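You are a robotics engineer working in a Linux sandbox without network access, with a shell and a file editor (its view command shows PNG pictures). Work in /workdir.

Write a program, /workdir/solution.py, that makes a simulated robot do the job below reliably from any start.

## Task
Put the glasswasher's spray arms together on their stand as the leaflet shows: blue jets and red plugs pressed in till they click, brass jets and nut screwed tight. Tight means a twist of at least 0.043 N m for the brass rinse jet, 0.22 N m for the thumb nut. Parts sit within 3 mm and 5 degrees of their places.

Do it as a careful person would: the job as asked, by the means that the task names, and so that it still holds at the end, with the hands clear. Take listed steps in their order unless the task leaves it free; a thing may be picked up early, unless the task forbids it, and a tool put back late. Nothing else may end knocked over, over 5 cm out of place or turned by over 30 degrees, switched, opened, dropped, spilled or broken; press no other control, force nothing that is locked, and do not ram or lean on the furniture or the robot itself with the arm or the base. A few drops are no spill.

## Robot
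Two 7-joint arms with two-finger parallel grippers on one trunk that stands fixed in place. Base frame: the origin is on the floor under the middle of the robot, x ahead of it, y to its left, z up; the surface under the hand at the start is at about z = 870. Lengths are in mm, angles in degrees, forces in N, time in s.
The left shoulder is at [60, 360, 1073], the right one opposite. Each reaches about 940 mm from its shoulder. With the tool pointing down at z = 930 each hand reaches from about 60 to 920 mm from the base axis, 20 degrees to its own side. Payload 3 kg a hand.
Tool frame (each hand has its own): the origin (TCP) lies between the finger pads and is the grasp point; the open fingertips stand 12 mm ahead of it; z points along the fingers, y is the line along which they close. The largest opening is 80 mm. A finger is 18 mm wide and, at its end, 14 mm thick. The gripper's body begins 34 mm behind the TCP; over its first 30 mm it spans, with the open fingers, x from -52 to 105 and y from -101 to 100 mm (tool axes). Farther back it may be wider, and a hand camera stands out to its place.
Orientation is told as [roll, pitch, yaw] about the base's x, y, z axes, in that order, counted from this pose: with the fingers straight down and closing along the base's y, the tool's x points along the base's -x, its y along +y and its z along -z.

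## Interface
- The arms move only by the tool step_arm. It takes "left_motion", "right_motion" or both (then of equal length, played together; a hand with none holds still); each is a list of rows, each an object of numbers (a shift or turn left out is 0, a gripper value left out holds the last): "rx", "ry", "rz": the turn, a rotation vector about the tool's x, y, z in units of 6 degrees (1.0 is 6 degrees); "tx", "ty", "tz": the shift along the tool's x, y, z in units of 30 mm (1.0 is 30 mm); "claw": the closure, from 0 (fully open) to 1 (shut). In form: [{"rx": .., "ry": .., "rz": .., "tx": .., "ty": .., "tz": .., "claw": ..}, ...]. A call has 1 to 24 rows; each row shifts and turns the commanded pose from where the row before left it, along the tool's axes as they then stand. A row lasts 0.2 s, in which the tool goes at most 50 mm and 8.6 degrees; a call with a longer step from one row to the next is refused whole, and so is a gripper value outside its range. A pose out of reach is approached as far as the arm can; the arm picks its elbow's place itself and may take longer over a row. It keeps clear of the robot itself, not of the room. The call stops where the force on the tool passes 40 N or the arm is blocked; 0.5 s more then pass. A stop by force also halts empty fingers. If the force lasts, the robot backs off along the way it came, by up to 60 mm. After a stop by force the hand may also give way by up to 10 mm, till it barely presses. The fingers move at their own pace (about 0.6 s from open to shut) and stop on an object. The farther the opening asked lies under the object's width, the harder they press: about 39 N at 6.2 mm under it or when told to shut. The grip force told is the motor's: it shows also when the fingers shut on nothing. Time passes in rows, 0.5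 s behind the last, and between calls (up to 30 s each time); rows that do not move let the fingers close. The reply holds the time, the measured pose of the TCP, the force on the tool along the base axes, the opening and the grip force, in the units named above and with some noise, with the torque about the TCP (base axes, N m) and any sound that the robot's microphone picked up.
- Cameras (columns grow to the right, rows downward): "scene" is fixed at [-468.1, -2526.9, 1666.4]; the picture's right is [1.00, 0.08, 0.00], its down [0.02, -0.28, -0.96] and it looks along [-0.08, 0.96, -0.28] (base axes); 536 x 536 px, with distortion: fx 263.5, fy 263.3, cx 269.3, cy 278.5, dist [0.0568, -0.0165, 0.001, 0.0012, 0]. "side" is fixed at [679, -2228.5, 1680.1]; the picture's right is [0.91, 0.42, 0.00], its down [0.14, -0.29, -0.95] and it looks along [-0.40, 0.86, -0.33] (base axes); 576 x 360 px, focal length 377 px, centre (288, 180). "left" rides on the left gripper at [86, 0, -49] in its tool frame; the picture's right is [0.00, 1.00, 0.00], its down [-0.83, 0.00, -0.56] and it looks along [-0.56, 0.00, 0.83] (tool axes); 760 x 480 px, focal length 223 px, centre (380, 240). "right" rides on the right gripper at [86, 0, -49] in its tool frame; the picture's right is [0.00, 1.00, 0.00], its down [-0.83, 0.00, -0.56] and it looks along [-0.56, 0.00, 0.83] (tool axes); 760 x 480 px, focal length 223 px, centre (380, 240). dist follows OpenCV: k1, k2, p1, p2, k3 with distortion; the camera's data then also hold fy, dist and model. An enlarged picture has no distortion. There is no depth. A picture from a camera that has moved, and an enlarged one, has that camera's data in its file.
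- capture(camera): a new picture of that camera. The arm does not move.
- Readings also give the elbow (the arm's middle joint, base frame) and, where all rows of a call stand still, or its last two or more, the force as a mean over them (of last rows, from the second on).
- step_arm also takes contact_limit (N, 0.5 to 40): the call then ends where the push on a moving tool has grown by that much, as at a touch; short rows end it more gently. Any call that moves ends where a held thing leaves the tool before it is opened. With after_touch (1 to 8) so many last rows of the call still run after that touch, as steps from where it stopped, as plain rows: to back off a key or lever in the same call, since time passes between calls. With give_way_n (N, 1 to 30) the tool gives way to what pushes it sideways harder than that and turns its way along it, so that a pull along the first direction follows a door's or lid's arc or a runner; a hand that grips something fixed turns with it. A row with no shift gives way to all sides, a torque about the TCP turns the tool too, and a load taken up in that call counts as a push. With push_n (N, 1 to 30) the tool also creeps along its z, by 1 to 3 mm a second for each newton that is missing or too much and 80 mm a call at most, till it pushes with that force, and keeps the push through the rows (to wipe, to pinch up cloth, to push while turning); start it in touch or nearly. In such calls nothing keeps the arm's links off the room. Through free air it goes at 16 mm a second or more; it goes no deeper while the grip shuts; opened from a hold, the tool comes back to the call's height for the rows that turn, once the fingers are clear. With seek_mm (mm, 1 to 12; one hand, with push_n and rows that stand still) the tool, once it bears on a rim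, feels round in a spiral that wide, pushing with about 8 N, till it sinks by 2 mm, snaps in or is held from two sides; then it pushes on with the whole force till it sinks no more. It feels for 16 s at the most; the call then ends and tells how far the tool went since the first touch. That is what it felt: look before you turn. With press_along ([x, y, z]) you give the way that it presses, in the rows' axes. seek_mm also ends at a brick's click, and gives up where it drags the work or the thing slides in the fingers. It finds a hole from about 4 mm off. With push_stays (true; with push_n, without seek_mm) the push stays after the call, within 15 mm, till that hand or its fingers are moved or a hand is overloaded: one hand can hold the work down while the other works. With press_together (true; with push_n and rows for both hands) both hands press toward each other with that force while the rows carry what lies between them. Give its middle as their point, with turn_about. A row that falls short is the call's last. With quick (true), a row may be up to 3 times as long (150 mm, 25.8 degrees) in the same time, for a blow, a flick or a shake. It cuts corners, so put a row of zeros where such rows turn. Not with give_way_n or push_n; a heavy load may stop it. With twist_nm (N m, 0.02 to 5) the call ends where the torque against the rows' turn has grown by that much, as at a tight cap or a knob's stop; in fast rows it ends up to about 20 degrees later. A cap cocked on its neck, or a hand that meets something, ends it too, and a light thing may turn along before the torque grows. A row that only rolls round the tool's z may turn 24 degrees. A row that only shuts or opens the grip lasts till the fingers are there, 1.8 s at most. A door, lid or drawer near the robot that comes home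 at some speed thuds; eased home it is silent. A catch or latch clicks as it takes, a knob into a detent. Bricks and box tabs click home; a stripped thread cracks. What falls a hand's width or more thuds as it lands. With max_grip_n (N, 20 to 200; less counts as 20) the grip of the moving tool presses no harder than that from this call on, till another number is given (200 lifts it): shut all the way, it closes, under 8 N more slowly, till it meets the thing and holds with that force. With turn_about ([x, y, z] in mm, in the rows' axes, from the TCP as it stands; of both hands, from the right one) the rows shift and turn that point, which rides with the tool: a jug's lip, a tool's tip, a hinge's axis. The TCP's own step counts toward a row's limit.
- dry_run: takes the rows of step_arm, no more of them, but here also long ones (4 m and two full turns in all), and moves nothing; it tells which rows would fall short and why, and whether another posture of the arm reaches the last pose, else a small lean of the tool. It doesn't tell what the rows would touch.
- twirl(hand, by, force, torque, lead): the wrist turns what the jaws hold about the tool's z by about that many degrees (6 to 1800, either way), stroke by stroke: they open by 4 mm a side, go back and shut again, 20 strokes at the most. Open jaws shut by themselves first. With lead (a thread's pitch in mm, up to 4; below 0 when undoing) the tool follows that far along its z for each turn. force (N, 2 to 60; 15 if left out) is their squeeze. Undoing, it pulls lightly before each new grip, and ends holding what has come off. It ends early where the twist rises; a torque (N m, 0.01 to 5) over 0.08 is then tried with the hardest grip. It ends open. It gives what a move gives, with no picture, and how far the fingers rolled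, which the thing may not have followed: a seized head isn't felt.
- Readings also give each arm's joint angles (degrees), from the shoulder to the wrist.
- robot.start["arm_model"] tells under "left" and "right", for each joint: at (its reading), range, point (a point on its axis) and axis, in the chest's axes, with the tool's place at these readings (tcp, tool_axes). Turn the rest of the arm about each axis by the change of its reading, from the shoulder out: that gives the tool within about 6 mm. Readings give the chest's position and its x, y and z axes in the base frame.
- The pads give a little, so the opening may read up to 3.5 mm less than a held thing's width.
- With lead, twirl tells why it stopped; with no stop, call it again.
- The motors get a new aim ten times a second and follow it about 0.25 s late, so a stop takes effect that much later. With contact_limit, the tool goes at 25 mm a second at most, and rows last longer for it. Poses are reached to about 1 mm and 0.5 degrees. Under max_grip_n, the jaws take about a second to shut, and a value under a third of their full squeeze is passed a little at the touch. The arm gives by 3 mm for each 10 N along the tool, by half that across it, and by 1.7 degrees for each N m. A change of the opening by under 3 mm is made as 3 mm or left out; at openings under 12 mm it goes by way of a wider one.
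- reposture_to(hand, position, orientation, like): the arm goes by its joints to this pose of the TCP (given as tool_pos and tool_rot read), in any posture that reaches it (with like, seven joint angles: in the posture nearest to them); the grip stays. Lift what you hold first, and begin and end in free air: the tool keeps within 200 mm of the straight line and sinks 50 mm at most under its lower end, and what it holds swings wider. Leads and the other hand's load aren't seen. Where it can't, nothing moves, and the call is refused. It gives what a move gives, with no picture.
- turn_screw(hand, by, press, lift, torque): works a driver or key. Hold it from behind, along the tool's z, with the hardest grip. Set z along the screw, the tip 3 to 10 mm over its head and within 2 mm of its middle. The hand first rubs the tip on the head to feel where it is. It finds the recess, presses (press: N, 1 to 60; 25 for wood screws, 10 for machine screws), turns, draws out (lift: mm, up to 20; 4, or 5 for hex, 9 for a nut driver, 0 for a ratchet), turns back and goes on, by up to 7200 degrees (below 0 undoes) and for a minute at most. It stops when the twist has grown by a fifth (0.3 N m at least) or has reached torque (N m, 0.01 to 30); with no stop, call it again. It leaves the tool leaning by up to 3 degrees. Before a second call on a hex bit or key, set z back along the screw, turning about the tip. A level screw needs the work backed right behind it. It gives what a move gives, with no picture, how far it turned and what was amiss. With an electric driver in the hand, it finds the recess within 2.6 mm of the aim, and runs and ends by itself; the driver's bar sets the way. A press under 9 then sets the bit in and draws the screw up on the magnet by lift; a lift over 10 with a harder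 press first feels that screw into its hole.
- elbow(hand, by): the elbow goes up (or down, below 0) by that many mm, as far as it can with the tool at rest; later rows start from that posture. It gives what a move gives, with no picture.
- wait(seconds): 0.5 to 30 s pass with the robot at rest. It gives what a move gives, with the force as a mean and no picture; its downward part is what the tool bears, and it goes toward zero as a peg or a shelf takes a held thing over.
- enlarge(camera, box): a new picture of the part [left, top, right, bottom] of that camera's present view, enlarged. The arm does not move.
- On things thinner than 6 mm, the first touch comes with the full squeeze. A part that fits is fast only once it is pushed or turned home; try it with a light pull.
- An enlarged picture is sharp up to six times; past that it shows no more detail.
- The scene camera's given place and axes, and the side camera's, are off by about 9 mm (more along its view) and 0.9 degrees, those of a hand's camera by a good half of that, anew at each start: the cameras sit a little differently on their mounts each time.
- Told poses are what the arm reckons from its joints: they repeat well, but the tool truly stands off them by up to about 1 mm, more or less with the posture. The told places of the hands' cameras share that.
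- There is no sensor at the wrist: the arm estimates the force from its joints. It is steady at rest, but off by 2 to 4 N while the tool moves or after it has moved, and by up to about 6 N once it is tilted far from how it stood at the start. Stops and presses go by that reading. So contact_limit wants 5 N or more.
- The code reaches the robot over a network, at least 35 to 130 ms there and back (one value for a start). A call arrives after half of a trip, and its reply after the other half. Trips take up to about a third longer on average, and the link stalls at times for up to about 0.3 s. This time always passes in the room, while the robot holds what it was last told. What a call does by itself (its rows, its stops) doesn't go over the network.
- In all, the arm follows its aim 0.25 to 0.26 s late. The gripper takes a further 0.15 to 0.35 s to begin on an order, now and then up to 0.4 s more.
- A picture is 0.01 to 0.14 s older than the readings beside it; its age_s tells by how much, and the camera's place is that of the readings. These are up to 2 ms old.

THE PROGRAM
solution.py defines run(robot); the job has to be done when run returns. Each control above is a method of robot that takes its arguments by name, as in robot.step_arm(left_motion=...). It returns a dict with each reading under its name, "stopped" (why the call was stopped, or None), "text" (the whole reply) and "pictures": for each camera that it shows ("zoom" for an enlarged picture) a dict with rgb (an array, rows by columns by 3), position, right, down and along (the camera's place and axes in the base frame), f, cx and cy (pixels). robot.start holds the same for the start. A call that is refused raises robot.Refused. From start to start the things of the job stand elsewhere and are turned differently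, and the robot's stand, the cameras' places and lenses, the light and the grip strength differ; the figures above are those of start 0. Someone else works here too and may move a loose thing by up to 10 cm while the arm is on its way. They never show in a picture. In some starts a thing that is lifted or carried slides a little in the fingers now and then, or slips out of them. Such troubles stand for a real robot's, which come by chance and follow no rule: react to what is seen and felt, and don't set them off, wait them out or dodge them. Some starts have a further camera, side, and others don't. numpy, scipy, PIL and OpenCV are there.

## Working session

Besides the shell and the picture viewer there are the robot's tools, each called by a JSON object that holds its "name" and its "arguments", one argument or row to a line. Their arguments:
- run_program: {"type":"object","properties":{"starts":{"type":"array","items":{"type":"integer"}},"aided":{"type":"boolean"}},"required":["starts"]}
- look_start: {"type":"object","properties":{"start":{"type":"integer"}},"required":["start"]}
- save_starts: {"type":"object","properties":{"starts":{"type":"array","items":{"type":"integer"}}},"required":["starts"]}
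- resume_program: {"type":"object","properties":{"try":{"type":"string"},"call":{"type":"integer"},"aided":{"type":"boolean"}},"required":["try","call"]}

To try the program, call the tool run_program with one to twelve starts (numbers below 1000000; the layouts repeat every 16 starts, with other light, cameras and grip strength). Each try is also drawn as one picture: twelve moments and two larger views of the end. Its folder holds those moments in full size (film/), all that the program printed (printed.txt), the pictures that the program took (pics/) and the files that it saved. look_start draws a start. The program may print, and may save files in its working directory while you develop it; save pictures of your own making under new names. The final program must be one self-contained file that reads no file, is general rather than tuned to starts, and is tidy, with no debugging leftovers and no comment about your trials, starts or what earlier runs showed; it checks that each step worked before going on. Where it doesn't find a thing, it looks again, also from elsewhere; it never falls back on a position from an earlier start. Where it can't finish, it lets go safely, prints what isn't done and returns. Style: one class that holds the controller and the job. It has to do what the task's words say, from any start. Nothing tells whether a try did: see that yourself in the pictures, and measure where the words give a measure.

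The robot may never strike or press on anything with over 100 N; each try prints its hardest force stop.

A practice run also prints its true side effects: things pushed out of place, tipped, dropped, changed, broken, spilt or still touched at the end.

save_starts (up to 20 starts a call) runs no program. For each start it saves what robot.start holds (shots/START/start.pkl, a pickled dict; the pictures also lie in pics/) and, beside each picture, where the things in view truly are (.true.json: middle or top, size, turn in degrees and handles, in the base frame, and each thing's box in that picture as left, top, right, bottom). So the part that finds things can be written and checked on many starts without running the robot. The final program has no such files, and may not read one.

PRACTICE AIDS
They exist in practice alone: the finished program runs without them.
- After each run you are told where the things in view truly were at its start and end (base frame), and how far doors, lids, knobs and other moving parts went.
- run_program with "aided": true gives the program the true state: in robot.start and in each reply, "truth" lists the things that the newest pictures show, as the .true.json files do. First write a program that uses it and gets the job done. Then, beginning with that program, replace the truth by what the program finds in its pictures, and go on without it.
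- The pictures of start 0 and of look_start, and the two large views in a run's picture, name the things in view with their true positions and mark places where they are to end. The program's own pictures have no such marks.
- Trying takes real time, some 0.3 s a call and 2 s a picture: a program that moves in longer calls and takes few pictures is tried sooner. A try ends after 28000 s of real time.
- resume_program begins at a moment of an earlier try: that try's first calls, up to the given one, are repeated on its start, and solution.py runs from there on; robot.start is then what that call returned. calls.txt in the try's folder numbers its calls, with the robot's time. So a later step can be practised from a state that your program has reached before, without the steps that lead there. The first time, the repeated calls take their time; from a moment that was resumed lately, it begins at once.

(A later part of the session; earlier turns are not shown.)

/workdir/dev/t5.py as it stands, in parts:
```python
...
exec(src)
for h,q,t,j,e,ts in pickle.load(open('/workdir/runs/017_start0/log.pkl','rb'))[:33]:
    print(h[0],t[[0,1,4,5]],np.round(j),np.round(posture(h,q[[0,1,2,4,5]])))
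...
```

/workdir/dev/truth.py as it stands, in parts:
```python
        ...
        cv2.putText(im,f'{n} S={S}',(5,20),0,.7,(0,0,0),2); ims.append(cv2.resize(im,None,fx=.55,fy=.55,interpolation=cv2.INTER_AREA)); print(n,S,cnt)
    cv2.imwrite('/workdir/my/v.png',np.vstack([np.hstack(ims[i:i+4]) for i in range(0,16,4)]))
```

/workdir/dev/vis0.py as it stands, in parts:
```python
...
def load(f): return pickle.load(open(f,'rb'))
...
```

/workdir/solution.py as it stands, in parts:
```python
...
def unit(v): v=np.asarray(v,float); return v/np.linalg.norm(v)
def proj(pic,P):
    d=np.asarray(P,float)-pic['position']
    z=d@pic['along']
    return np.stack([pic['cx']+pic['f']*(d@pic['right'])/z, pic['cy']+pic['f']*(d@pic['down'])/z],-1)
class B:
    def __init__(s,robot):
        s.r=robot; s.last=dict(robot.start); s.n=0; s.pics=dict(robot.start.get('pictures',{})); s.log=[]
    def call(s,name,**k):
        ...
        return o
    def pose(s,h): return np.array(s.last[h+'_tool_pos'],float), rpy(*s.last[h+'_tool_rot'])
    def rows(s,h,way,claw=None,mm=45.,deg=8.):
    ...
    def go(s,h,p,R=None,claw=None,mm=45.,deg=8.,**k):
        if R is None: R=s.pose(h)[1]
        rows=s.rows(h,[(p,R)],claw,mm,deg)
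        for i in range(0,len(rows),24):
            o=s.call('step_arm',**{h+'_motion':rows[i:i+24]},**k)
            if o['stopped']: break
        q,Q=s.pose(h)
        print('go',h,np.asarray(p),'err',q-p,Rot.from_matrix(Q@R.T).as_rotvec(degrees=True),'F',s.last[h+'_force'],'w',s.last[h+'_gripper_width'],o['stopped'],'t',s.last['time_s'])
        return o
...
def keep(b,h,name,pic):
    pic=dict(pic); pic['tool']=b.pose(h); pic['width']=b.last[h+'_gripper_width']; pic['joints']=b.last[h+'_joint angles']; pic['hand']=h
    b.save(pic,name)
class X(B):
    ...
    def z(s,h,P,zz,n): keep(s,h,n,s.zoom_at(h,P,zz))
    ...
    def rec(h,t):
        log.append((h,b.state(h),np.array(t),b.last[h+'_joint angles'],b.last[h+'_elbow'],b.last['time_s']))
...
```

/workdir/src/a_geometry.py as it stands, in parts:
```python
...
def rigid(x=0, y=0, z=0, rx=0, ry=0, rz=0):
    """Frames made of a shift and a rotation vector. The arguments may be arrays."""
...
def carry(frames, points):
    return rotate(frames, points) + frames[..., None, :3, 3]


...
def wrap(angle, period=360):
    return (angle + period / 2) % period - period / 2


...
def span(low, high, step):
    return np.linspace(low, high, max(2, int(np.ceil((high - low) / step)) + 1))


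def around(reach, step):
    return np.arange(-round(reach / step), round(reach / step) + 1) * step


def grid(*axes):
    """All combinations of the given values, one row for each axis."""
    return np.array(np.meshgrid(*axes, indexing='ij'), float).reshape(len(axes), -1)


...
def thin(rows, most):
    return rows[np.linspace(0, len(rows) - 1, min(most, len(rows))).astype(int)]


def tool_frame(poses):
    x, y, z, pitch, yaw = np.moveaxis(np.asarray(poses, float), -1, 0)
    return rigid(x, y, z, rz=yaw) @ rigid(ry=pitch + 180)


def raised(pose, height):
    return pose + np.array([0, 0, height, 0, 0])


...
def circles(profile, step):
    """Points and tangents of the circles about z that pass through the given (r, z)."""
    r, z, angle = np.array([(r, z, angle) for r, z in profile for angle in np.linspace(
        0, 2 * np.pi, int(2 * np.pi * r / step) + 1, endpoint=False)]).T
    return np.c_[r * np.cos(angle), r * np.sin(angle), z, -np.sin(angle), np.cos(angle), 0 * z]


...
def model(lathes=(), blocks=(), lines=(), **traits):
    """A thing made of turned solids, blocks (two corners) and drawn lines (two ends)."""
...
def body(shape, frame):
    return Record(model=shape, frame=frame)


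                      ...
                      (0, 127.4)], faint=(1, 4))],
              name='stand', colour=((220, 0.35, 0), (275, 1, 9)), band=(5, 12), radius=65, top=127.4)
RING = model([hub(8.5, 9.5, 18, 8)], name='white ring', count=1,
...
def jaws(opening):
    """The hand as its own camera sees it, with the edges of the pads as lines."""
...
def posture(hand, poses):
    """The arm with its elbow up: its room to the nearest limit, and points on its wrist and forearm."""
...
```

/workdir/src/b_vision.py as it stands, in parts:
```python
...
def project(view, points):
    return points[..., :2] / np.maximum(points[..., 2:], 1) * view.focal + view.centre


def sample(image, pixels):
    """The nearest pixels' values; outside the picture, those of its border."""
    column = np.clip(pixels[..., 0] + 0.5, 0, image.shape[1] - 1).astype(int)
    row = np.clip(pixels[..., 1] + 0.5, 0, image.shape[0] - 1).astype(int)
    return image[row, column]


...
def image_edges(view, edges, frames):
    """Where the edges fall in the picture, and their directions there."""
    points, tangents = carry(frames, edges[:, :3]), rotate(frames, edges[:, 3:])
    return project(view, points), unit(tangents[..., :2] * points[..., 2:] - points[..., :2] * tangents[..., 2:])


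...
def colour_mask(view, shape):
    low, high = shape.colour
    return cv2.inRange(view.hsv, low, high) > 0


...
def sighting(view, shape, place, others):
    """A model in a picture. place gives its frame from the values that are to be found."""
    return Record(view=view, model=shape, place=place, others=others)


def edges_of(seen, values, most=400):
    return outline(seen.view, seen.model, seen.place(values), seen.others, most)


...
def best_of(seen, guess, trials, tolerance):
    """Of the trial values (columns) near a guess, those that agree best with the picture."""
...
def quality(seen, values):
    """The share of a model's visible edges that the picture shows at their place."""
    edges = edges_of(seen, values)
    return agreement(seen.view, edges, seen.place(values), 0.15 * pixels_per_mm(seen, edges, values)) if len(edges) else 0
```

```bash
cd /workdir/src; cat > c_control.py <<'E'


# ---------------------------------------------------------------- the job

MAP_CORNER, MAP_SHAPE = np.array([0, -800]), (1600, 1250)
LINK_UNDERSIDE = np.array([(0, 0, -52)] + [(40 * np.cos(a), 40 * np.sin(a), -36) for a in np.arange(8) * np.pi / 4])


def height(relief, points):
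    return sample(relief, points[..., :2] - MAP_CORNER)


def headroom(relief, points):
    return (points[..., 2] - height(relief, points)).min(-1)


def stamp_blocks(relief, blocks, origin):
    for x0, x1, y0, y1, top in blocks:
        (c0, r0), (c1, r1) = np.rint(np.maximum(origin[:2] + [[x0, y0], [x1, y1]] - MAP_CORNER, 0)).astype(int)
        relief[r0:r1 + 1, c0:c1 + 1] = np.maximum(relief[r0:r1 + 1, c0:c1 + 1], origin[2] + top)


def stamp_points(relief, points):
    column, row = np.clip(np.rint(points[:, :2] - MAP_CORNER), 0, np.array(MAP_SHAPE[::-1]) - 1).astype(int).T
    np.maximum.at(relief, (row, column), points[:, 2].astype(np.float32))


def spread_jaws(points, opening):
    """The hand's points in the tool's axes at these openings."""
    return points[:, :3] + points[:, 3:] * [0, 0.5, 0] * np.asarray(opening)[..., None, None]


def motion_rows(frames):
    """The rows of step_arm that lead from each frame to the next."""
    steps = inv(frames[:-1]) @ frames[1:]
    values = np.c_[steps[:, :3, 3] / 30, Rotation.from_matrix(steps[:, :3, :3]).as_rotvec(degrees=True) / 6]
    return [dict(zip(('tx', 'ty', 'tz', 'rx', 'ry', 'rz'), row)) for row in values.tolist()]


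class Job:
    """Controls the robot and does the job. A step that goes wrong raises RuntimeError."""

    def __init__(self, robot):
        self.robot = robot
        self.readings = dict(robot.start)
        self.yaws = {hand: robot.start[hand + '_tool_rot'][2] for hand in SIDES}
        self.mounts = {hand: np.eye(4) for hand in SIDES}
        self.whites = {hand: np.median(robot.start['pictures'][hand]['rgb'], (0, 1)) * 0.6 for hand in SIDES}
        self.bench = self.stand = self.leaflet = self.map = None
        self.parts = []
        self.held = None
        self.dead_ends = []

    # ------------------------------------------------------------ controls and readings

    def command(self, name, **arguments):
        try:
            reply = getattr(self.robot, name)(**arguments)
        except self.robot.Refused as refusal:
            raise RuntimeError(f'{name} was refused: {refusal}') from refusal
        self.readings.update(reply)
        return reply

    def tool(self, hand):
        roll, pitch, yaw = self.readings[hand + '_tool_rot']
        return tool_frame([*self.readings[hand + '_tool_pos'], pitch, yaw]) @ rigid(rx=-roll)

    def pose(self, hand):
        _, pitch, yaw = self.readings[hand + '_tool_rot']
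        return np.r_[self.readings[hand + '_tool_pos'], pitch, self.yaws[hand] + wrap(yaw - self.yaws[hand])]

    def opening(self, hand):
        return self.readings[hand + '_gripper_width']

    def joints(self, hand):
        return self.readings[hand + '_joint angles']

    def set_jaws(self, hand, opening):
        self.command('step_arm', **{hand + '_motion': [{'claw': float(np.clip(1 - opening / FULL_OPENING, 0, 1))}]})

    def glide(self, hand, *stops, step=40.0, **limits):
        """Move in straight lines through the stops. Gives the last reply, which may tell of a stop."""
        poses = [self.pose(hand)]
        for stop in stops:
            change = stop - poses[-1]
            count = int(max(norm(change[:3]) / step, norm(change[3:]) / 8)) + 1
            poses += list(np.linspace(poses[-1], stop, count + 1)[1:])
        last = norm((poses[-1] - poses[-2])[:3])
        if last > 8:
            poses.insert(-1, poses[-1] + (poses[-2] - poses[-1]) * 3 / last)
        rows = motion_rows(np.array([self.tool(hand), *tool_frame(poses[1:])]))
        for first in range(0, len(rows), 24):
            reply = self.command('step_arm', **{hand + '_motion': rows[first:first + 24]}, **limits)
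            yaws = np.array(poses[first:first + 25])[:, 4]
            self.yaws[hand] = yaws[abs(wrap(yaws - self.readings[hand + '_tool_rot'][2])).argmin()]
            if reply['stopped']:
                break
        return reply

    def move(self, hand, *stops, **options):
        """Glide, and make sure that the hand got there."""
        stopped = self.glide(hand, *stops, **options)['stopped']
        if stopped or norm(self.pose(hand) - stops[-1]) > 4:
            self.dead_ends.append(stops[-1])
            raise RuntimeError(f'the {hand} hand did not get through: {stopped or "out of reach"}')

    # ------------------------------------------------------------ the height map

    def furniture(self):
        """The heights of what loose parts may rest on."""
        relief = np.full(MAP_SHAPE, self.bench[2] + TABLE_TOP, np.float32)
        stamp_blocks(relief, BOARD, self.stand)
        stamp_points(relief, STAND.surface + self.stand)
        return relief

    def chart(self):
        """Draw up the heights of everything but the held part, with margins of three widths."""
        relief = self.furniture()
        stamp_blocks(relief, PINS, self.stand)
        stamp_blocks(relief, KEEP_OUT, self.bench)
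        low, high = self.leaflet.model.blocks[0]
        stamp_points(relief, carry(self.leaflet.frame, grid([0], span(low[1], high[1], 0.7),
                                                            span(0, high[2], 1.3)).T))
        for part in self.parts:
            stamp_points(relief, carry(part.frame, part.model.surface))
        close, near, wide = (cv2.dilate(relief, np.ones((size, size))) for size in (3, 11, 29))
        self.map = Record(close=close, near=near, wide=wide)

    def finger_room(self, poses, opening):
        return headroom(self.map.close, carry(tool_frame(poses), spread_jaws(FINGERTIPS, opening))) - 0.7

    def hand_room(self, poses, opening):
        return headroom(self.map.near, carry(tool_frame(poses), spread_jaws(HAND, opening))) - 3

    def arm_room(self, hand, poses):
        """The room to the arm's limits; below zero also where the wrist or forearm would touch."""
        room, centres = posture(hand, poses)
        points = (centres[..., None, :] + LINK_UNDERSIDE).reshape(*room.shape, -1, 3)
        return np.minimum(room, 5 * (headroom(self.map.wide, points) - 3))

    def in_view(self, poses, target, hover):
        """Tell whether the camera, that much over these poses, has a free line to the target."""
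        cameras = (tool_frame(poses) @ CAMERA_MOUNT)[:, :3, 3] + [0, 0, hover]
        line = target + unit(cameras - target)[:, None] * span(24, 100, 4)[:, None]
        return headroom(self.map.close, line) > 0

    def drawback(self, hand, poses, room):
        """What speaks against these poses: little room, reaching across, or a failure there before."""
        cost = 0.25 * np.maximum(30 - room, 0) + 0.02 * np.maximum(-SIDES[hand] * poses[:, 1], 0)
        for pose in self.dead_ends:
            cost += 15 * (norm((poses - pose) * [1, 1, 0, 2, 1], axis=1) < 25)
        return cost

    # ------------------------------------------------------------ paths

    def path(self, hand, stops):
        """Poses that take the wrist straight from stop to stop and over all obstacles, or None."""
        poses = [stops[0]]
        for ends in map(np.array, zip(stops, stops[1:])):
            change, axes = ends[1] - ends[0], tool_frame(ends)[:, :3, 2]
            count = 4 * (int(max(norm(change[:2]) / 36, norm(change[3:]) / 7.5)) + 1) + 1
            leg = np.linspace(*ends, count)
            leg[:, :2] += 207 * (tool_frame(leg)[:, :3, 2] - np.linspace(*axes, count))[:, :2]
            poses += list(leg[1:])
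        poses = np.array(poses)
        points = [spread_jaws(np.vstack([FINGERTIPS[::3], HAND]), self.opening(hand))]
        if self.held and self.held.hand == hand:
            points.append(carry(self.held.frame, thin(self.held.model.surface, 600)))
        links = (posture(hand, poses)[1][:, :, None] + LINK_UNDERSIDE).reshape(len(poses), -1, 3)
        needed = poses[:, 2] - np.minimum(headroom(self.map.wide, carry(tool_frame(poses), np.vstack(points))) - 14,
                                          headroom(self.map.wide, links) - 3)
        needed[[0, -1]] = np.maximum(needed[[0, -1]], poses[[0, -1], 2])
        levels = np.array([needed[max(i - 3, 0):i + 4].max() for i in range(0, len(poses), 4)])
        for _ in range(300):
            levels[1:-1] = np.maximum(levels[1:-1], (levels[:-2] + levels[2:]) / 2)
        poses = np.c_[poses[::4, :2], levels, poses[::4, 3:]]
        if levels.max() > self.bench[2] + 380 or self.arm_room(hand, poses).min() < min(
                self.arm_room(hand, stops[0]), 0) - 8:
            return None
        return np.array([poses[0], *poses, poses[-1], stops[-1]])

    def find_path(self, hand, goal):
        """The direct path or a detour nearer the shoulder, whichever the arm can follow."""
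        def drawn_in(pose):
            inward = unit([60, 360 * SIDES[hand]] - pose[:2])
            return pose + np.r_[90 * inward, 0, 0, 0]

        start = self.pose(hand)
        upright = (drawn_in(start) + drawn_in(goal)) / 2 * [1, 1, 1, 0, 1]
        for detour in ([], [upright], [drawn_in(start)], [drawn_in(goal)], [drawn_in(start), drawn_in(goal)],
                       [drawn_in(start), upright, drawn_in(goal)]):
            path = self.path(hand, [start, *detour, goal])
            if path is not None:
                rows = motion_rows(np.array([self.tool(hand), *tool_frame(thin(path[1:], 24))]))
                if not any('fall short' in key for key in self.command('dry_run', **{hand + '_motion': rows})):
                    return path
        return None

    def rest_pose(self, hand):
        return np.array([380, 430 * SIDES[hand], self.bench[2] + 290, 0, 0])

    def travel(self, hand, goal):
        """Take a hand to a pose over the bench, with the other one out of the way."""
        for other in SIDES:
            if other != hand:
                self.rest(other)
        path = self.find_path(hand, goal)
        if path is None and abs(self.joints(hand)[2]) + abs(self.joints(hand)[4]) > 90:
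            self.unwind(hand)
            path = self.find_path(hand, goal)
        if path is None:
            self.dead_ends.append(goal)
            raise RuntimeError(f'no free path for the {hand} hand')
        self.move(hand, *path)
        if abs(self.joints(hand)[2]) > 40:
            self.command('elbow', hand=hand, by=200)

    def rest(self, hand):
        """Park a hand beside the work, with its arm in a plain posture."""
        goal = self.rest_pose(hand)
        if norm(self.pose(hand) - goal) > 10:
            path = self.find_path(hand, goal)
            if path is None or self.glide(hand, *path)['stopped'] or abs(self.joints(hand)[2]) > 50:
                self.unwind(hand)

    def unwind(self, hand):
        """Rise clear of the work and go by the joints to the rest pose, in the posture of the start."""
        goal = self.rest_pose(hand)
        self.glide(hand, raised(self.pose(hand), max(goal[2] - 40 - self.pose(hand)[2], 0)))
        self.command('reposture_to', hand=hand, position=goal[:3].tolist(), orientation=[0, 0, 0],
                     like=list(self.robot.start[hand + '_joint angles']))
        self.yaws[hand] = 0
E
cat > d_look.py <<'E'

    # ------------------------------------------------------------ taking pictures

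    def view(self, hand, picture):
        """A picture made ready for fitting, with the frames of the room and the tool in its camera's axes."""
        rgb, told = picture['rgb'].astype(np.float32), np.eye(4)
        told[:3] = np.transpose([picture[key] for key in ('right', 'down', 'along', 'position')])
        hsv = cv2.cvtColor(cv2.GaussianBlur(rgb + 1, (0, 0), 1) / np.float32(self.whites[hand]), cv2.COLOR_RGB2HSV)
        hsv[..., 0] = (hsv[..., 0] + 30) % 360
        return Record(hand=hand, told=told, room=inv(told @ self.mounts[hand]),
                      tool=inv(CAMERA_MOUNT @ self.mounts[hand]), opening=self.opening(hand),
                      focal=picture['f'], centre=np.array([picture['cx'], picture['cy']]) - 0.5,
                      soft=cv2.GaussianBlur(16 * np.sqrt(rgb), (0, 0), 0.8), hsv=hsv, fields={})

    def photograph(self, hand, *regions):
        """An enlarged view that just takes in the regions, each a middle and its reach along x, y and z."""
        corners = np.vstack([middle + grid(*[(-1, 1)] * 3).T * reach for middle, reach in regions])
        whole = self.robot.start['pictures'][hand]
        size = np.array(whole['rgb'].shape[1::-1])
        lens = Record(focal=whole['f'], centre=np.array([whole['cx'], whole['cy']]))
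        pixels = np.clip(project(lens, carry(inv(self.tool(hand) @ CAMERA_MOUNT @ self.mounts[hand]), corners)), 0, size)
        half = np.clip((np.ptp(pixels, axis=0) / size).max(), 1 / 6, 1) * size / 2
        middle = np.clip((pixels.min(0) + pixels.max(0)) / 2, half, size - half)
        box = np.rint(np.r_[middle - half, middle + half]).astype(int).tolist()
        return self.view(hand, self.command('enlarge', camera=hand, box=box)['pictures']['zoom'])

    def scenery(self, view, *left_out):
        """What may hide things in a view, as bodies in the camera's axes."""
        things = [part for part in self.parts if not any(part is other for other in left_out)]
        if self.stand is not None and not any(other is STAND for other in left_out):
            things.append(body(STAND, rigid(*self.stand)))
        bodies = [body(jaws(view.opening)[0], view.tool)] + [body(t.model, view.room @ t.frame) for t in things]
        if self.held and self.held.hand == view.hand and not any(other is self.held for other in left_out):
            bodies.append(body(self.held.model, view.tool @ self.held.frame))
        return bodies

    # ------------------------------------------------------------ finding the stand and calibrating

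    def sight_stand(self, view):
        return sighting(view, STAND, lambda at: view.room @ rigid(*at), self.scenery(view, STAND))

    def spot_stand(self, view, level):
        """Seek the stand's blue foot anywhere in a view. Gives the quality of the match and the place."""
        seen = self.sight_stand(view)
        places = grid(span(350, 950, 5), span(-500, 500, 5), [level])
        foot = circles([(55, 17), (40, 17)], 25)[:, :3]
        share = sample(colour_mask(view, STAND), project(view, carry(seen.place(places), foot))).mean(1)
        guess = places[:, share >= share.max() - 0.05].mean(1)
        guess = best_of(seen, guess, guess[:, None] + grid(around(24, 2), around(24, 2), [0]), 3)
        place = fit([seen], guess, (5, 5, 2))
        return share.max() * quality(seen, place), place

    def find_stand(self):
        """Find the stand roughly, in the pictures of the start or else from other directions."""
        level = 870 - TABLE_TOP
        views = [self.view(hand, self.robot.start['pictures'][hand]) for hand in SIDES]
        for turn in (25, -50, 0):
            score, place = max((self.spot_stand(view, level) for view in views), key=lambda found: found[0])
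            if score > 0.15:
                self.bench, self.stand = place, place
                self.leaflet = self.leaflet_at(185, 0, -330, 420)
                return
            for hand in SIDES:
                self.move(hand, self.pose(hand) + [-40, 0, 20, 0, turn * SIDES[hand]])
            views = [self.view(hand, self.command('capture', camera=hand)['pictures'][hand]) for hand in SIDES]
        raise RuntimeError('the stand is not to be seen')

    def calibrate(self):
        """Find how the cameras sit on the hands, from the finger pads and two views each of the stand."""
        pads, stands, sheets = [], [], []
        for hand, side in SIDES.items():
            self.set_jaws(hand, FULL_OPENING)
            for stop in ([-50, 80 * side, 205, -38, -25 * side], [-40, 200 * side, 250, 0, 10 * side]):
                self.travel(hand, np.r_[self.stand, 0, 0] + stop)
                stands.append(self.photograph(hand, (self.stand + [0, 0, 10], (72, 72, 12)),
                                              (self.stand + [0, 0, 125], (12, 12, 12))))
                if stop[3]:
                    sheets.append(self.photograph(hand, (self.stand + [270, 0, 70], (30, 330, 70))))
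            pads.append(self.photograph(hand, (self.pose(hand)[:3], (15, 62, 15))))
        self.solve_mounts(pads, stands)
        for view in sheets:
            view.room = inv(view.told @ self.mounts[view.hand])
        self.measure_leaflet(sheets)

    def solve_mounts(self, pads, stands):
        """Fit both mounts, the stand's place and a small error in each told pose to the views."""
        mount = {'left': slice(0, 6), 'right': slice(6, 12)}
        guess = np.r_[np.zeros(12), self.stand, np.zeros(3 * len(stands))]
        spread = np.r_[[4, 4, 4, 0.6, 0.6, 0.6] * 2, 20, 20, 1.5, [0.4] * 3 * len(stands)]

        def pad_sighting(view):
            return sighting(view, jaws(FULL_OPENING)[1],
                            lambda v: inv(CAMERA_MOUNT @ rigid(*v[mount[view.hand]])), [])

        def stand_sighting(view, error):
            return sighting(view, STAND, lambda v: inv(view.told @ rigid(*v[mount[view.hand]]))
                            @ rigid(*(v[12:15] + v[error:error + 3])), self.scenery(view, STAND))

        def search(seen, values, first, offsets, tolerance):
            trials = np.tile(values[:, None], offsets.shape[1])
            trials[first:first + 3] += offsets
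            return best_of(seen, values, trials, tolerance)

        values, sightings = guess, []
        for view in pads:
            sightings.append(pad_sighting(view))
            values = search(sightings[-1], values, mount[view.hand].start, grid(*[around(12, 1)] * 3), 0.7)
        for error, view in zip(range(15, len(guess), 3), stands):
            sightings.append(stand_sighting(view, error))
            values = search(sightings[-1], values, error, grid(around(18, 1.5), around(18, 1.5), around(8, 2)), 1.5)
        values = fit(sightings, guess, spread, values, windows=(7, 7, 5, 3.5, 2.5))
        if min(quality(seen, values) for seen in sightings) < 0.25:
            raise RuntimeError('the cameras could not be calibrated')
        self.mounts = {hand: rigid(*values[mount[hand]]) for hand in SIDES}
        self.bench = self.stand = values[12:15]

    def leaflet_at(self, foot, turn, right, left):
        frame = rigid(*self.bench) @ rigid(foot, 0, TABLE_TOP, rz=turn) @ rigid(ry=LEAFLET_LEAN)
        length = LEAFLET_HEIGHT / np.cos(np.radians(LEAFLET_LEAN))
        return body(model(blocks=[((0, right, 0), (3, left, length))]), frame)

    def measure_leaflet(self, views):
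        """Find the leaning plane on which two views show the same print, and where the print ends."""
        across, up = span(-330, 330, 3), span(12, 150, 3)
        points, greys = grid([0], across, up).T, [view.soft.mean(2) for view in views]

        def likeness(foot, turn):
            frame = self.leaflet_at(foot, turn, 0, 0).frame
            a, b = (sample(grey, project(view, carry(view.room @ frame, points))).reshape(len(across), -1)
                    for view, grey in zip(views, greys))
            a, b = a - cv2.blur(a, (5, 5)), b - cv2.blur(b, (5, 5))
            return (2 * a * b).sum(1) / (a * a + b * b + 10).sum(1)

        foot, turn = max(grid(span(170, 290, 2), around(4, 1)).T, key=lambda trial: likeness(*trial).mean())
        gain = np.r_[0, np.cumsum(likeness(foot, turn) - 0.25)]
        right, left = np.unravel_index(np.triu(gain - gain[:, None]).argmax(), (len(gain),) * 2)
        if left - right > 80:
            self.leaflet = self.leaflet_at(foot - 2, turn, across[right] - 12, 420)
        self.chart()
E
cat > /workdir/dev/rec.py <<'E'


import pickle, time, traceback
np.set_printoptions(precision=2, suppress=True, linewidth=170)
class Recorder:
    def __init__(s, robot):
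        s.r = robot; s.start = robot.start; s.Refused = robot.Refused; s.f = open('log.pkl', 'wb'); s.n = 0; s.put('start', {}, robot.start)
    def put(s, name, args, reply):
        r = {k: v for k, v in reply.items() if k != 'pictures'}
        if name in ('start', 'enlarge', 'capture'):
            r['pictures'] = {c: {**p, 'rgb': cv2.imencode('.png', p['rgb'], [cv2.IMWRITE_PNG_COMPRESSION, 1])[1]} for c, p in reply['pictures'].items() if c in ('left', 'right', 'zoom')}
        pickle.dump((name, args, r), s.f); s.f.flush()
    def __getattr__(s, name):
        def call(**k):
            s.n += 1
            try: o = getattr(s.r, name)(**k)
            except s.Refused as e:
                s.put('refused', k, {'text': str(e)}); raise
            s.put(name, k, o); return o
        return call
E
cat > /workdir/dev/d1.py <<'E'
def run(robot):
    r=Recorder(robot); j=Job(r)
    j.find_stand(); print(j.stand); j.chart()
    try: j.calibrate()
    except RuntimeError as e: print(e)
    print(j.stand,j.leaflet.frame[:3,3]-j.stand,j.leaflet.model.blocks[0,:,1],j.readings['time_s'])
    for hand in ('right','left'):
        side=SIDES[hand]
        for stop in ([20,215*side,262,0,0],[20,330*side,262,0,-90*side]):
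            try: j.travel(hand,np.r_[j.stand,0,0]+stop)
            except RuntimeError as e: print(hand,stop,e); continue
            cam=(j.tool(hand)@CAMERA_MOUNT)[:3,3]
            for a in (30,240):
                for b in (-120,120):
                    c=carry(rigid(cam[0],cam[1],j.stand[2]+8,rz=stop[4]),np.array([[a,b,0.]]))[0]
                    j.photograph(hand,(c,(125,125,0)))
    print(j.readings['time_s'])
E
cat > /workdir/dev/mk2.sh <<'E'
cd /workdir; cat src/[a-z]_*.py dev/rec.py dev/$1.py > solution.py; python -m py_compile solution.py && wc -l solution.py
E
cat > /workdir/dev/lib.py <<'E'
import sys,pickle,glob,time,json
sys.path.insert(0,'/workdir/dev')
_src=''.join(open(f).read() for f in sorted(glob.glob('/workdir/src/[a-z]_*.py')))
open('/workdir/dev/_all.py','w').write(_src)
exec(compile(_src,'/workdir/dev/_all.py','exec'))
np.set_printoptions(precision=2, suppress=True, linewidth=170)
def tile(ims,cols,sc=1,name='/workdir/my/v.png',flip=True):
    ims=[cv2.resize(np.ascontiguousarray(i[::-1,::-1] if flip else i),None,fx=sc,fy=sc,interpolation=cv2.INTER_AREA) for i in ims]
    while len(ims)%cols: ims.append(0*ims[0])
    cv2.imwrite(name,np.vstack([np.hstack(ims[i:i+cols]) for i in range(0,len(ims),cols)]))
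def dots(im,uv,col=(0,255,255),r=10):
    for a in uv:
        if abs(a).max()<5000: cv2.circle(im,tuple(np.round(a*16).astype(int)),r,col,-1,cv2.LINE_AA,4)
    return im
def bgr(view): return np.ascontiguousarray(np.clip((view.soft/16)**2,0,255).astype(np.uint8)[:,:,::-1])
def overlay(seen,values,im=None,col=(0,255,255),r=10):
    im=bgr(seen.view) if im is None else im; e=edges_of(seen,values)
    return dots(im,image_edges(seen.view,e,seen.place(values))[0],col,r) if len(e) else im
def readlog(d):
    out=[]
    with open(d+'/log.pkl','rb') as f:
        while True:
            try: out.append(pickle.load(f))
            except EOFError: return out
def decode(r):
    r=dict(r)
    if 'pictures' in r: r['pictures']={c:{**p,'rgb':cv2.imdecode(p['rgb'],1)} for c,p in r['pictures'].items()}
    return r
class EndOfLog(Exception): pass
class Replay:
    class Refused(Exception): pass
    def __init__(s,d): s.log=readlog(d); s.start=decode(s.log[0][2]); s.n=0
    def __getattr__(s,name):
        def call(**k):
            s.n+=1
            if s.n>=len(s.log): raise EndOfLog('end')
            nm,a,r=s.log[s.n]
            if nm=='refused': raise s.Refused(r['text'])
            if nm!=name: raise EndOfLog(f'diverged at {s.n}: {nm} vs {name}')
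            return decode(r)
        return call
E
cd /workdir; cat > dev/t6.py <<'E'
from lib import *
import truth
for n in range(16):
    s=pickle.load(open(f'/workdir/shots/{n}/start.pkl','rb')); T=truth.things(n)
    S=np.array([t for t in T if 'ring' in t['name']][0]['centre'][:2])+[-5,125]
    j=Job(Record(start=s)); t=time.time()
    o=[j.spot_stand(j.view(h,s['pictures'][h]),878) for h in SIDES]
    print(n,[(round(float(a),2),b-[*S,878]) for a,b in o],round(time.time()-t,2))
    j.find_stand(); t=time.time(); j.chart(); t1=time.time()-t
    for hand,side in SIDES.items():
        st=j.pose(hand)
        for stop in ([-50, 80 * side, 205, -38, -25 * side], [-40, 200 * side, 250, 0, 10 * side],[20,215*side,262,0,0],[20,330*side,262,0,-90*side],None):
            g=np.r_[j.stand,0,0]+stop if stop else j.rest_pose(hand); t=time.time(); p=j.path(hand,[st,g]); print('  ',hand[0],round(float(j.arm_room(hand,g))),None if p is None else (len(p),round(p[:,2].max())),end=''); st=g
    print('  ',round(t1,2),round(time.time()-t,3))
E
python dev/t6.py
```

```text
0 [(0.05, array([  25.1 , -475.04,   -0.42])), (0.09, array([  53.54, -504.21,    0.48]))] 0.35Traceback (most recent call last):
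  File "/workdir/dev/_all.py", line 473, in command
    reply = getattr(self.robot, name)(**arguments)
            ~~~~~~~^^^^^^^^^^^^^^^^^^
AttributeError: 'types.SimpleNamespace' object has no attribute 'step_arm'

During handling of the above exception, another exception occurred:

Traceback (most recent call last):
  File "/workdir/dev/t6.py", line 9, in <module>
    j.find_stand(); t=time.time(); j.chart(); t1=time.time()-t
    ~~~~~~~~~~~~^^
  File "/workdir/dev/_all.py", line 711, in find_stand
    self.move(hand, self.pose(hand) + [-40, 0, 20, 0, turn * SIDES[hand]])
    ~~~~~~~~~^^^^^^^^^^^^^^^^^^^^^^^^^^^^^^^^^^^^^^^^^^^^^^^^^^^^^^^^^^^^^
  File "/workdir/dev/_all.py", line 517, in move
    stopped = self.glide(hand, *stops, **options)['stopped']
              ~~~~~~~~~~^^^^^^^^^^^^^^^^^^^^^^^^^
  File "/workdir/dev/_all.py", line 508, in glide
    reply = self.command('step_arm', **{hand + '_motion': rows[first:first + 24]}, **limits)
  File "/workdir/dev/_all.py", line 474, in command
    except self.robot.Refused as refusal:
           ^^^^^^^^^^^^^^^^^^
AttributeError: 'types.SimpleNamespace' object has no attribute 'Refused'
```

```bash
cd /workdir; wc -l src/*; cat > dev/t7.py <<'E'
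from lib import *
import truth
for n in range(16):
    s=pickle.load(open(f'/workdir/shots/{n}/start.pkl','rb')); T=truth.things(n)
    S=np.r_[np.array([t for t in T if 'ring' in t['name']][0]['centre'][:2])+[-5,125],878]
    j=Job(Record(start=s))
    for h in SIDES:
        v=j.view(h,s['pictures'][h]); f=lambda P: np.median(sample(v.hsv,project(v,carry(v.room,P+S))),0)
        print(n,h[0],'stand',f(circles([(48,17)],10)[:,:3]),'cloth',f(circles([(20,-7)],10)[:,:3]+[25,-490,0]),'board',f(grid(span(-85,185,8),span(-350,340,8),[0]).T))
E
python dev/t7.py
```

```text
  254 src/a_geometry.py
  161 src/b_vision.py
  232 src/c_control.py
  139 src/d_look.py
  786 total
0 l stand [247.79   0.53   0.88] cloth [237.51   0.45   2.08] board [236.95   0.11   1.15]
0 r stand [250.75   0.5    1.08] cloth [240.42   0.43   2.23] board [252.3    0.11   1.28]
1 l stand [249.04   0.52   1.18] cloth [246.89   0.03   1.88] board [242.56   0.19   1.18]
1 r stand [249.18   0.51   1.03] cloth [236.93   0.46   1.98] board [242.46   0.14   0.99]
2 l stand [248.34   0.52   0.92] cloth [238.5    0.49   2.13] board [238.92   0.12   1.07]
2 r stand [247.58   0.47   0.76] cloth [237.01   0.48   1.75] board [232.23   0.1    0.9 ]
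3 l stand [248.84   0.55   1.33] cloth [237.32   0.46   2.29] board [243.88   0.19   1.2 ]
3 r stand [249.21   0.5    1.53] cloth [236.36   0.4    2.58] board [245.97   0.14   1.46]
4 l stand [247.34   0.53   1.25] cloth [241.26   0.17   1.14] board [243.75   0.16   1.16]
4 r stand [247.52   0.48   1.5 ] cloth [237.01   0.4    2.3 ] board [248.88   0.12   1.4 ]
5 l stand [248.82   0.54   1.03] cloth [236.74   0.53   1.78] board [242.36   0.18   1.08]
5 r stand [249.11   0.54   1.08] cloth [236.73   0.53   1.73] board [242.42   0.17   1.05]
6 l stand [248.3    0.52   0.96] cloth [238.59   0.48   1.94] board [235.78   0.11   1.05]
6 r stand [247.6    0.43   1.01] cloth [236.16   0.42   1.99] board [207.1    0.05   1.03]
7 l stand [247.43   0.53   1.16] cloth [241.67   0.17   1.27] board [242.1    0.17   1.21]
7 r stand [249.49   0.51   1.15] cloth [236.28   0.4    2.04] board [248.67   0.14   1.13]
8 l stand [249.11   0.56   1.05] cloth [236.33   0.46   2.06] board [245.78   0.19   1.06]
8 r stand [249.56   0.55   1.01] cloth [235.94   0.46   1.9 ] board [244.02   0.2    1.  ]
9 l stand [248.41   0.55   1.07] cloth [236.12   0.47   1.96] board [238.42   0.18   1.11]
9 r stand [247.46   0.52   0.99] cloth [234.35   0.45   1.84] board [234.12   0.15   1.03]
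10 l stand [247.99   0.56   0.98] cloth [97.66  0.03  1.29] board [239.6    0.17   0.93]
10 r stand [248.17   0.53   0.98] cloth [238.2    0.5    2.09] board [240.39   0.13   0.99]
11 l stand [247.59   0.51   1.28] cloth [244.56   0.14   1.35] board [243.57   0.15   1.25]
11 r stand [247.16   0.46   1.19] cloth [236.88   0.44   1.91] board [235.93   0.11   1.13]
12 l stand [244.94   0.47   1.4 ] cloth [234.35   0.13   1.57] board [234.21   0.12   1.42]
12 r stand [247.19   0.48   1.05] cloth [236.22   0.44   1.89] board [230.57   0.11   1.09]
13 l stand [248.54   0.55   0.99] cloth [237.56   0.47   1.93] board [240.58   0.15   1.19]
13 r stand [249.09   0.51   1.03] cloth [237.12   0.45   1.95] board [243.27   0.11   1.13]
14 l stand [247.84   0.51   1.  ] cloth [237.43   0.44   1.83] board [237.02   0.12   1.  ]
14 r stand [246.72   0.52   0.96] cloth [236.06   0.42   1.97] board [231.31   0.11   0.94]
15 l stand [246.5    0.5    1.47] cloth [239.4    0.16   0.66] board [240.85   0.14   1.4 ]
15 r stand [249.94   0.49   1.2 ] cloth [239.08   0.42   2.12] board [248.69   0.12   1.11]
```

```bash
cd /workdir; sed -i 's/colour=((220, 0.35, 0), (275, 1, 9)), band=(5, 12), radius=65, top=127.4/colour=((242, 0.35, 0), (262, 0.75, 1.9)), top=127.4/' src/a_geometry.py; python dev/t6.py
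```

```text
0 [(0.53, array([-2.24,  1.71,  0.23])), (0.56, array([ 0.94, -6.34, -0.11]))] 0.3
   l 2 (11, 1212)   l 84 (11, 1128)   l 58 (6, 1140)   l 68 (17, 1140)   l 115 (17, 1168)   r 4 (11, 1211)   r 81 (11, 1128)   r 50 (6, 1140)   r 67 (17, 1140)   r 115 (17, 1168)   0.03 0.005
1 [(0.52, array([ 5.84, -6.9 ,  2.48])), (0.62, array([-0.21, -2.97,  4.96]))] 0.29
   l 7 (11, 1215)   l 74 (11, 1133)   l 77 (6, 1145)   l 104 (17, 1145)   l 115 (17, 1173)   r 0 (11, 1195)   r 89 (11, 1133)   r 101 (6, 1145)   r 103 (17, 1145)   r 115 (17, 1173)   0.04 0.006
2 [(0.49, array([1.7 , 2.89, 1.  ])), (0.49, array([-2.04, -5.76, -2.9 ]))] 0.27
   l 1 (11, 1213)   l 78 (11, 1125)   l 91 (6, 1137)   l 113 (17, 1137)   l 113 (17, 1165)   r -3 (11, 1156)   r 84 (11, 1125)   r 96 (6, 1137)   r 107 (17, 1137)   r 113 (17, 1165)   0.03 0.005
3 [(0.57, array([7.89, 5.39, 0.46])), (0.48, array([-5.66, -8.93, -1.46]))] 0.26
   l 9 (11, 1173)   l 76 (11, 1128)   l 32 (6, 1140)   l 55 (17, 1140)   l 115 (17, 1168)   r 3 (12, 1172)   r 89 (11, 1128)   r 58 (6, 1140)   r 61 (17, 1140)   r 115 (17, 1168)   0.03 0.005
4 [(0.57, array([ 1.39, -7.59, -1.18])), (0.51, array([ 4.41,  4.77, -0.31]))] 0.27
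   l 5 (11, 1146)   l 79 (11, 1127)   l 47 (6, 1139)   l 66 (17, 1139)   l 115 (17, 1167)   r 2 (12, 1211)   r 85 (11, 1127)   r 60 (6, 1139)   r 68 (17, 1139)   r 115 (17, 1167)   0.04 0.005
5 [(0.54, array([ 2.77, -0.13,  2.5 ])), (0.6, array([-10.39,   0.57,   3.7 ]))] 0.28
   l 2 (11, 1221)   l 84 (11, 1132)   l 67 (6, 1144)   l 77 (17, 1144)   l 115 (17, 1172)   r 5 (11, 1188)   r 80 (11, 1132)   r 57 (6, 1144)   r 75 (17, 1144)   r 115 (17, 1172)   0.04 0.005
6 [(0.49, array([-3.18,  0.25, -3.9 ])), (0.57, array([ 0.24, -1.35,  1.75]))] 0.29
   l -3 (11, 1157)   l 93 (11, 1130)   l 105 (6, 1142)   l 98 (17, 1142)   l 115 (17, 1170)   r 12 (11, 1204)   r 68 (11, 1130)   r 82 (6, 1142)   r 115 (17, 1142)   r 115 (17, 1170)   0.04 0.005
7 [(0.57, array([ 4.61,  4.04, -3.32])), (0.54, array([2.05, 7.33, 6.53]))] 0.29
   l 11 (11, 1185)   l 70 (11, 1125)   l 62 (6, 1137)   l 95 (17, 1137)   l 113 (17, 1165)   r -1 (11, 1127)   r 93 (11, 1125)   r 105 (6, 1137)   r 99 (17, 1137)   r 113 (17, 1165)   0.04 0.005
8 [(0.54, array([0.84, 0.42, 4.81])), (0.5, array([-2.58,  1.07, -0.2 ]))] 0.28
   l 16 (11, 1193)   l 68 (11, 1133)   l 19 (6, 1145)   l 50 (17, 1145)   l 115 (17, 1173)   r 6 (11, 1177)   r 94 (11, 1133)   r 66 (6, 1145)   r 60 (17, 1145)   r 115 (17, 1173)   0.03 0.005
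9 [(0.56, array([-4.13,  1.4 , -1.85])), (0.56, array([ 3.23,  0.78, -1.77]))] 0.31
   l -2 (11, 1218)   l 77 (11, 1126)   l 90 (6, 1138)   l 112 (17, 1138)   l 114 (17, 1166)   r -5 (11, 1212)   r 82 (11, 1126)   r 95 (6, 1138)   r 108 (17, 1138)   r 114 (17, 1166)   0.03 0.006
10 [(0.58, array([ 1.3 , -1.94, -0.01])), (0.63, array([ 3.34, -0.23,  2.94]))] 0.29
   l 10 (11, 1215)   l 76 (11, 1131)   l 33 (6, 1143)   l 58 (17, 1143)   l 115 (17, 1171)   r 4 (11, 1144)   r 89 (11, 1131)   r 62 (6, 1143)   r 64 (17, 1143)   r 115 (17, 1171)   0.04 0.005
11 [(0.59, array([ 0.73, -0.17,  0.02])), (0.51, array([5.82, 2.82, 5.4 ]))] 0.27
   l 6 (11, 1137)   l 74 (11, 1128)   l 79 (6, 1140)   l 105 (17, 1140)   l 115 (17, 1168)   r -2 (11, 1188)   r 88 (11, 1128)   r 101 (6, 1140)   r 103 (17, 1140)   r 115 (17, 1168)   0.04 0.006
12 [(0.58, array([-4.28,  2.78, -1.04])), (0.5, array([-6.15, -4.82, -2.3 ]))] 0.3
   l -4 (11, 1147)   l 82 (11, 1127)   l 95 (6, 1139)   l 107 (17, 1139)   l 115 (17, 1167)   r -1 (11, 1187)   r 76 (11, 1127)   r 90 (6, 1139)   r 113 (17, 1139)   r 115 (17, 1167)   0.04 0.005
13 [(0.51, array([-4.26, -6.09,  4.15])), (0.61, array([-5.42, -1.85,  1.17]))] 0.27
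   l -3 (11, 1217)   l 82 (11, 1129)   l 95 (6, 1141)   l 108 (17, 1141)   l 115 (17, 1169)   r -1 (11, 1174)   r 77 (11, 1129)   r 90 (6, 1141)   r 112 (17, 1141)   r 115 (17, 1169)   0.03 0.006
14 [(0.58, array([-8.04, -4.19, -0.44])), (0.5, array([-3.22, -0.58, -1.51]))] 0.28
   l 12 (11, 1204)   l 67 (11, 1128)   l 81 (6, 1140)   l 115 (17, 1140)   l 115 (17, 1168)   r -4 (11, 1137)   r 93 (11, 1128)   r 105 (6, 1140)   r 97 (17, 1140)   r 115 (17, 1168)   0.03 0.005
15 [(0.53, array([-0.49, -3.76,  0.04])), (0.56, array([-0.29, -0.56,  0.71]))] 0.26
   l 15 (11, 1133)   l 71 (11, 1129)   l 21 (6, 1141)   l 53 (17, 1141)   l 115 (17, 1169)   r 5 (11, 1148)   r 94 (11, 1129)   r 69 (6, 1141)   r 63 (17, 1141)   r 115 (17, 1169)   0.03 0.005
```

```bash
cd /workdir; sed -i 's/place = fit(\[seen\], guess, (5, 5, 2))/place = fit([seen], guess, (5, 5, 0.05))/; s/\[-50, 80 \* side, 205, -38, -25 \* side\]/[-40, 70 * side, 195, -28, -35 * side]/; s/span(12, 150, 3)/span(12, 125, 3)/' src/d_look.py; sed -i 's/\[-50, 80 \* side, 205, -38, -25 \* side\]/[-40, 70 * side, 195, -28, -35 * side]/' dev/t6.py; python dev/t6.py | grep '  l' | cut -c1-150; sh dev/mk2.sh d1
```

```text
   l 35 (10, 1212)   l 84 (12, 1128)   l 58 (6, 1140)   l 68 (17, 1140)   l 115 (17, 1168)   r 36 (11, 1211)   r 81 (12, 1128)   r 51 (6, 1140)   r 67
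   l 33 (10, 1215)   l 74 (12, 1128)   l 79 (6, 1140)   l 105 (17, 1140)   l 115 (17, 1168)   r 31 (10, 1195)   r 88 (12, 1128)   r 101 (6, 1140)   r 
   l 30 (10, 1213)   l 79 (12, 1128)   l 92 (6, 1140)   l 110 (17, 1140)   l 115 (17, 1168)   r 30 (11, 1156)   r 83 (12, 1128)   r 96 (6, 1140)   r 1
   l 39 (10, 1173)   l 76 (12, 1128)   l 31 (6, 1140)   l 55 (17, 1140)   l 115 (17, 1168)   r 36 (13, 1172)   r 89 (12, 1128)   r 58 (6, 1140)   r 61
   l 36 (10, 1146)   l 79 (12, 1128)   l 48 (6, 1140)   l 66 (17, 1140)   l 115 (17, 1168)   r 35 (12, 1211)   r 85 (12, 1128)   r 60 (6, 1140)   r 68
   l 34 (10, 1221)   l 85 (12, 1128)   l 67 (6, 1140)   l 77 (17, 1140)   l 115 (17, 1168)   r 35 (10, 1188)   r 80 (12, 1128)   r 56 (6, 1140)   r 74
   l 30 (10, 1157)   l 93 (12, 1128)   l 105 (6, 1140)   l 97 (17, 1140)   l 115 (17, 1168)   r 32 (11, 1204)   r 68 (12, 1128)   r 81 (6, 1140)   r 1
   l 36 (11, 1185)   l 71 (12, 1128)   l 63 (6, 1140)   l 95 (17, 1140)   l 115 (17, 1168)   r 33 (11, 1127)   r 93 (12, 1128)   r 104 (6, 1140)   r 9
   l 43 (10, 1193)   l 67 (12, 1128)   l 18 (6, 1140)   l 50 (17, 1140)   l 115 (17, 1168)   r 38 (11, 1177)   r 94 (12, 1128)   r 66 (6, 1140)   r 60
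   l 26 (10, 1218)   l 77 (12, 1128)   l 90 (6, 1140)   l 112 (17, 1140)   l 115 (17, 1168)   r 26 (12, 1212)   r 82 (12, 1128)   r 95 (6, 1140)   r 1
   l 39 (10, 1215)   l 76 (12, 1128)   l 32 (6, 1140)   l 57 (17, 1140)   l 115 (17, 1168)   r 36 (10, 1144)   r 89 (12, 1128)   r 61 (6, 1140)   r 63
   l 32 (10, 1137)   l 74 (12, 1128)   l 79 (6, 1140)   l 105 (17, 1140)   l 115 (17, 1168)   r 31 (11, 1188)   r 88 (12, 1128)   r 101 (6, 1140)   r 
   l 26 (10, 1147)   l 82 (12, 1128)   l 95 (6, 1140)   l 107 (17, 1140)   l 115 (17, 1168)   r 26 (11, 1187)   r 76 (12, 1128)   r 90 (6, 1140)   r 1
   l 26 (10, 1217)   l 82 (12, 1128)   l 95 (6, 1140)   l 108 (17, 1140)   l 115 (17, 1168)   r 26 (11, 1174)   r 77 (12, 1128)   r 90 (6, 1140)   r 1
   l 31 (10, 1204)   l 67 (12, 1128)   l 81 (6, 1140)   l 115 (17, 1140)   l 115 (17, 1168)   r 30 (10, 1137)   r 93 (12, 1128)   r 105 (6, 1140)   r 
   l 42 (10, 1133)   l 71 (12, 1128)   l 21 (6, 1140)   l 53 (17, 1140)   l 115 (17, 1168)   r 37 (10, 1148)   r 94 (12, 1128)   r 69 (6, 1140)   r 63
823 solution.py
```

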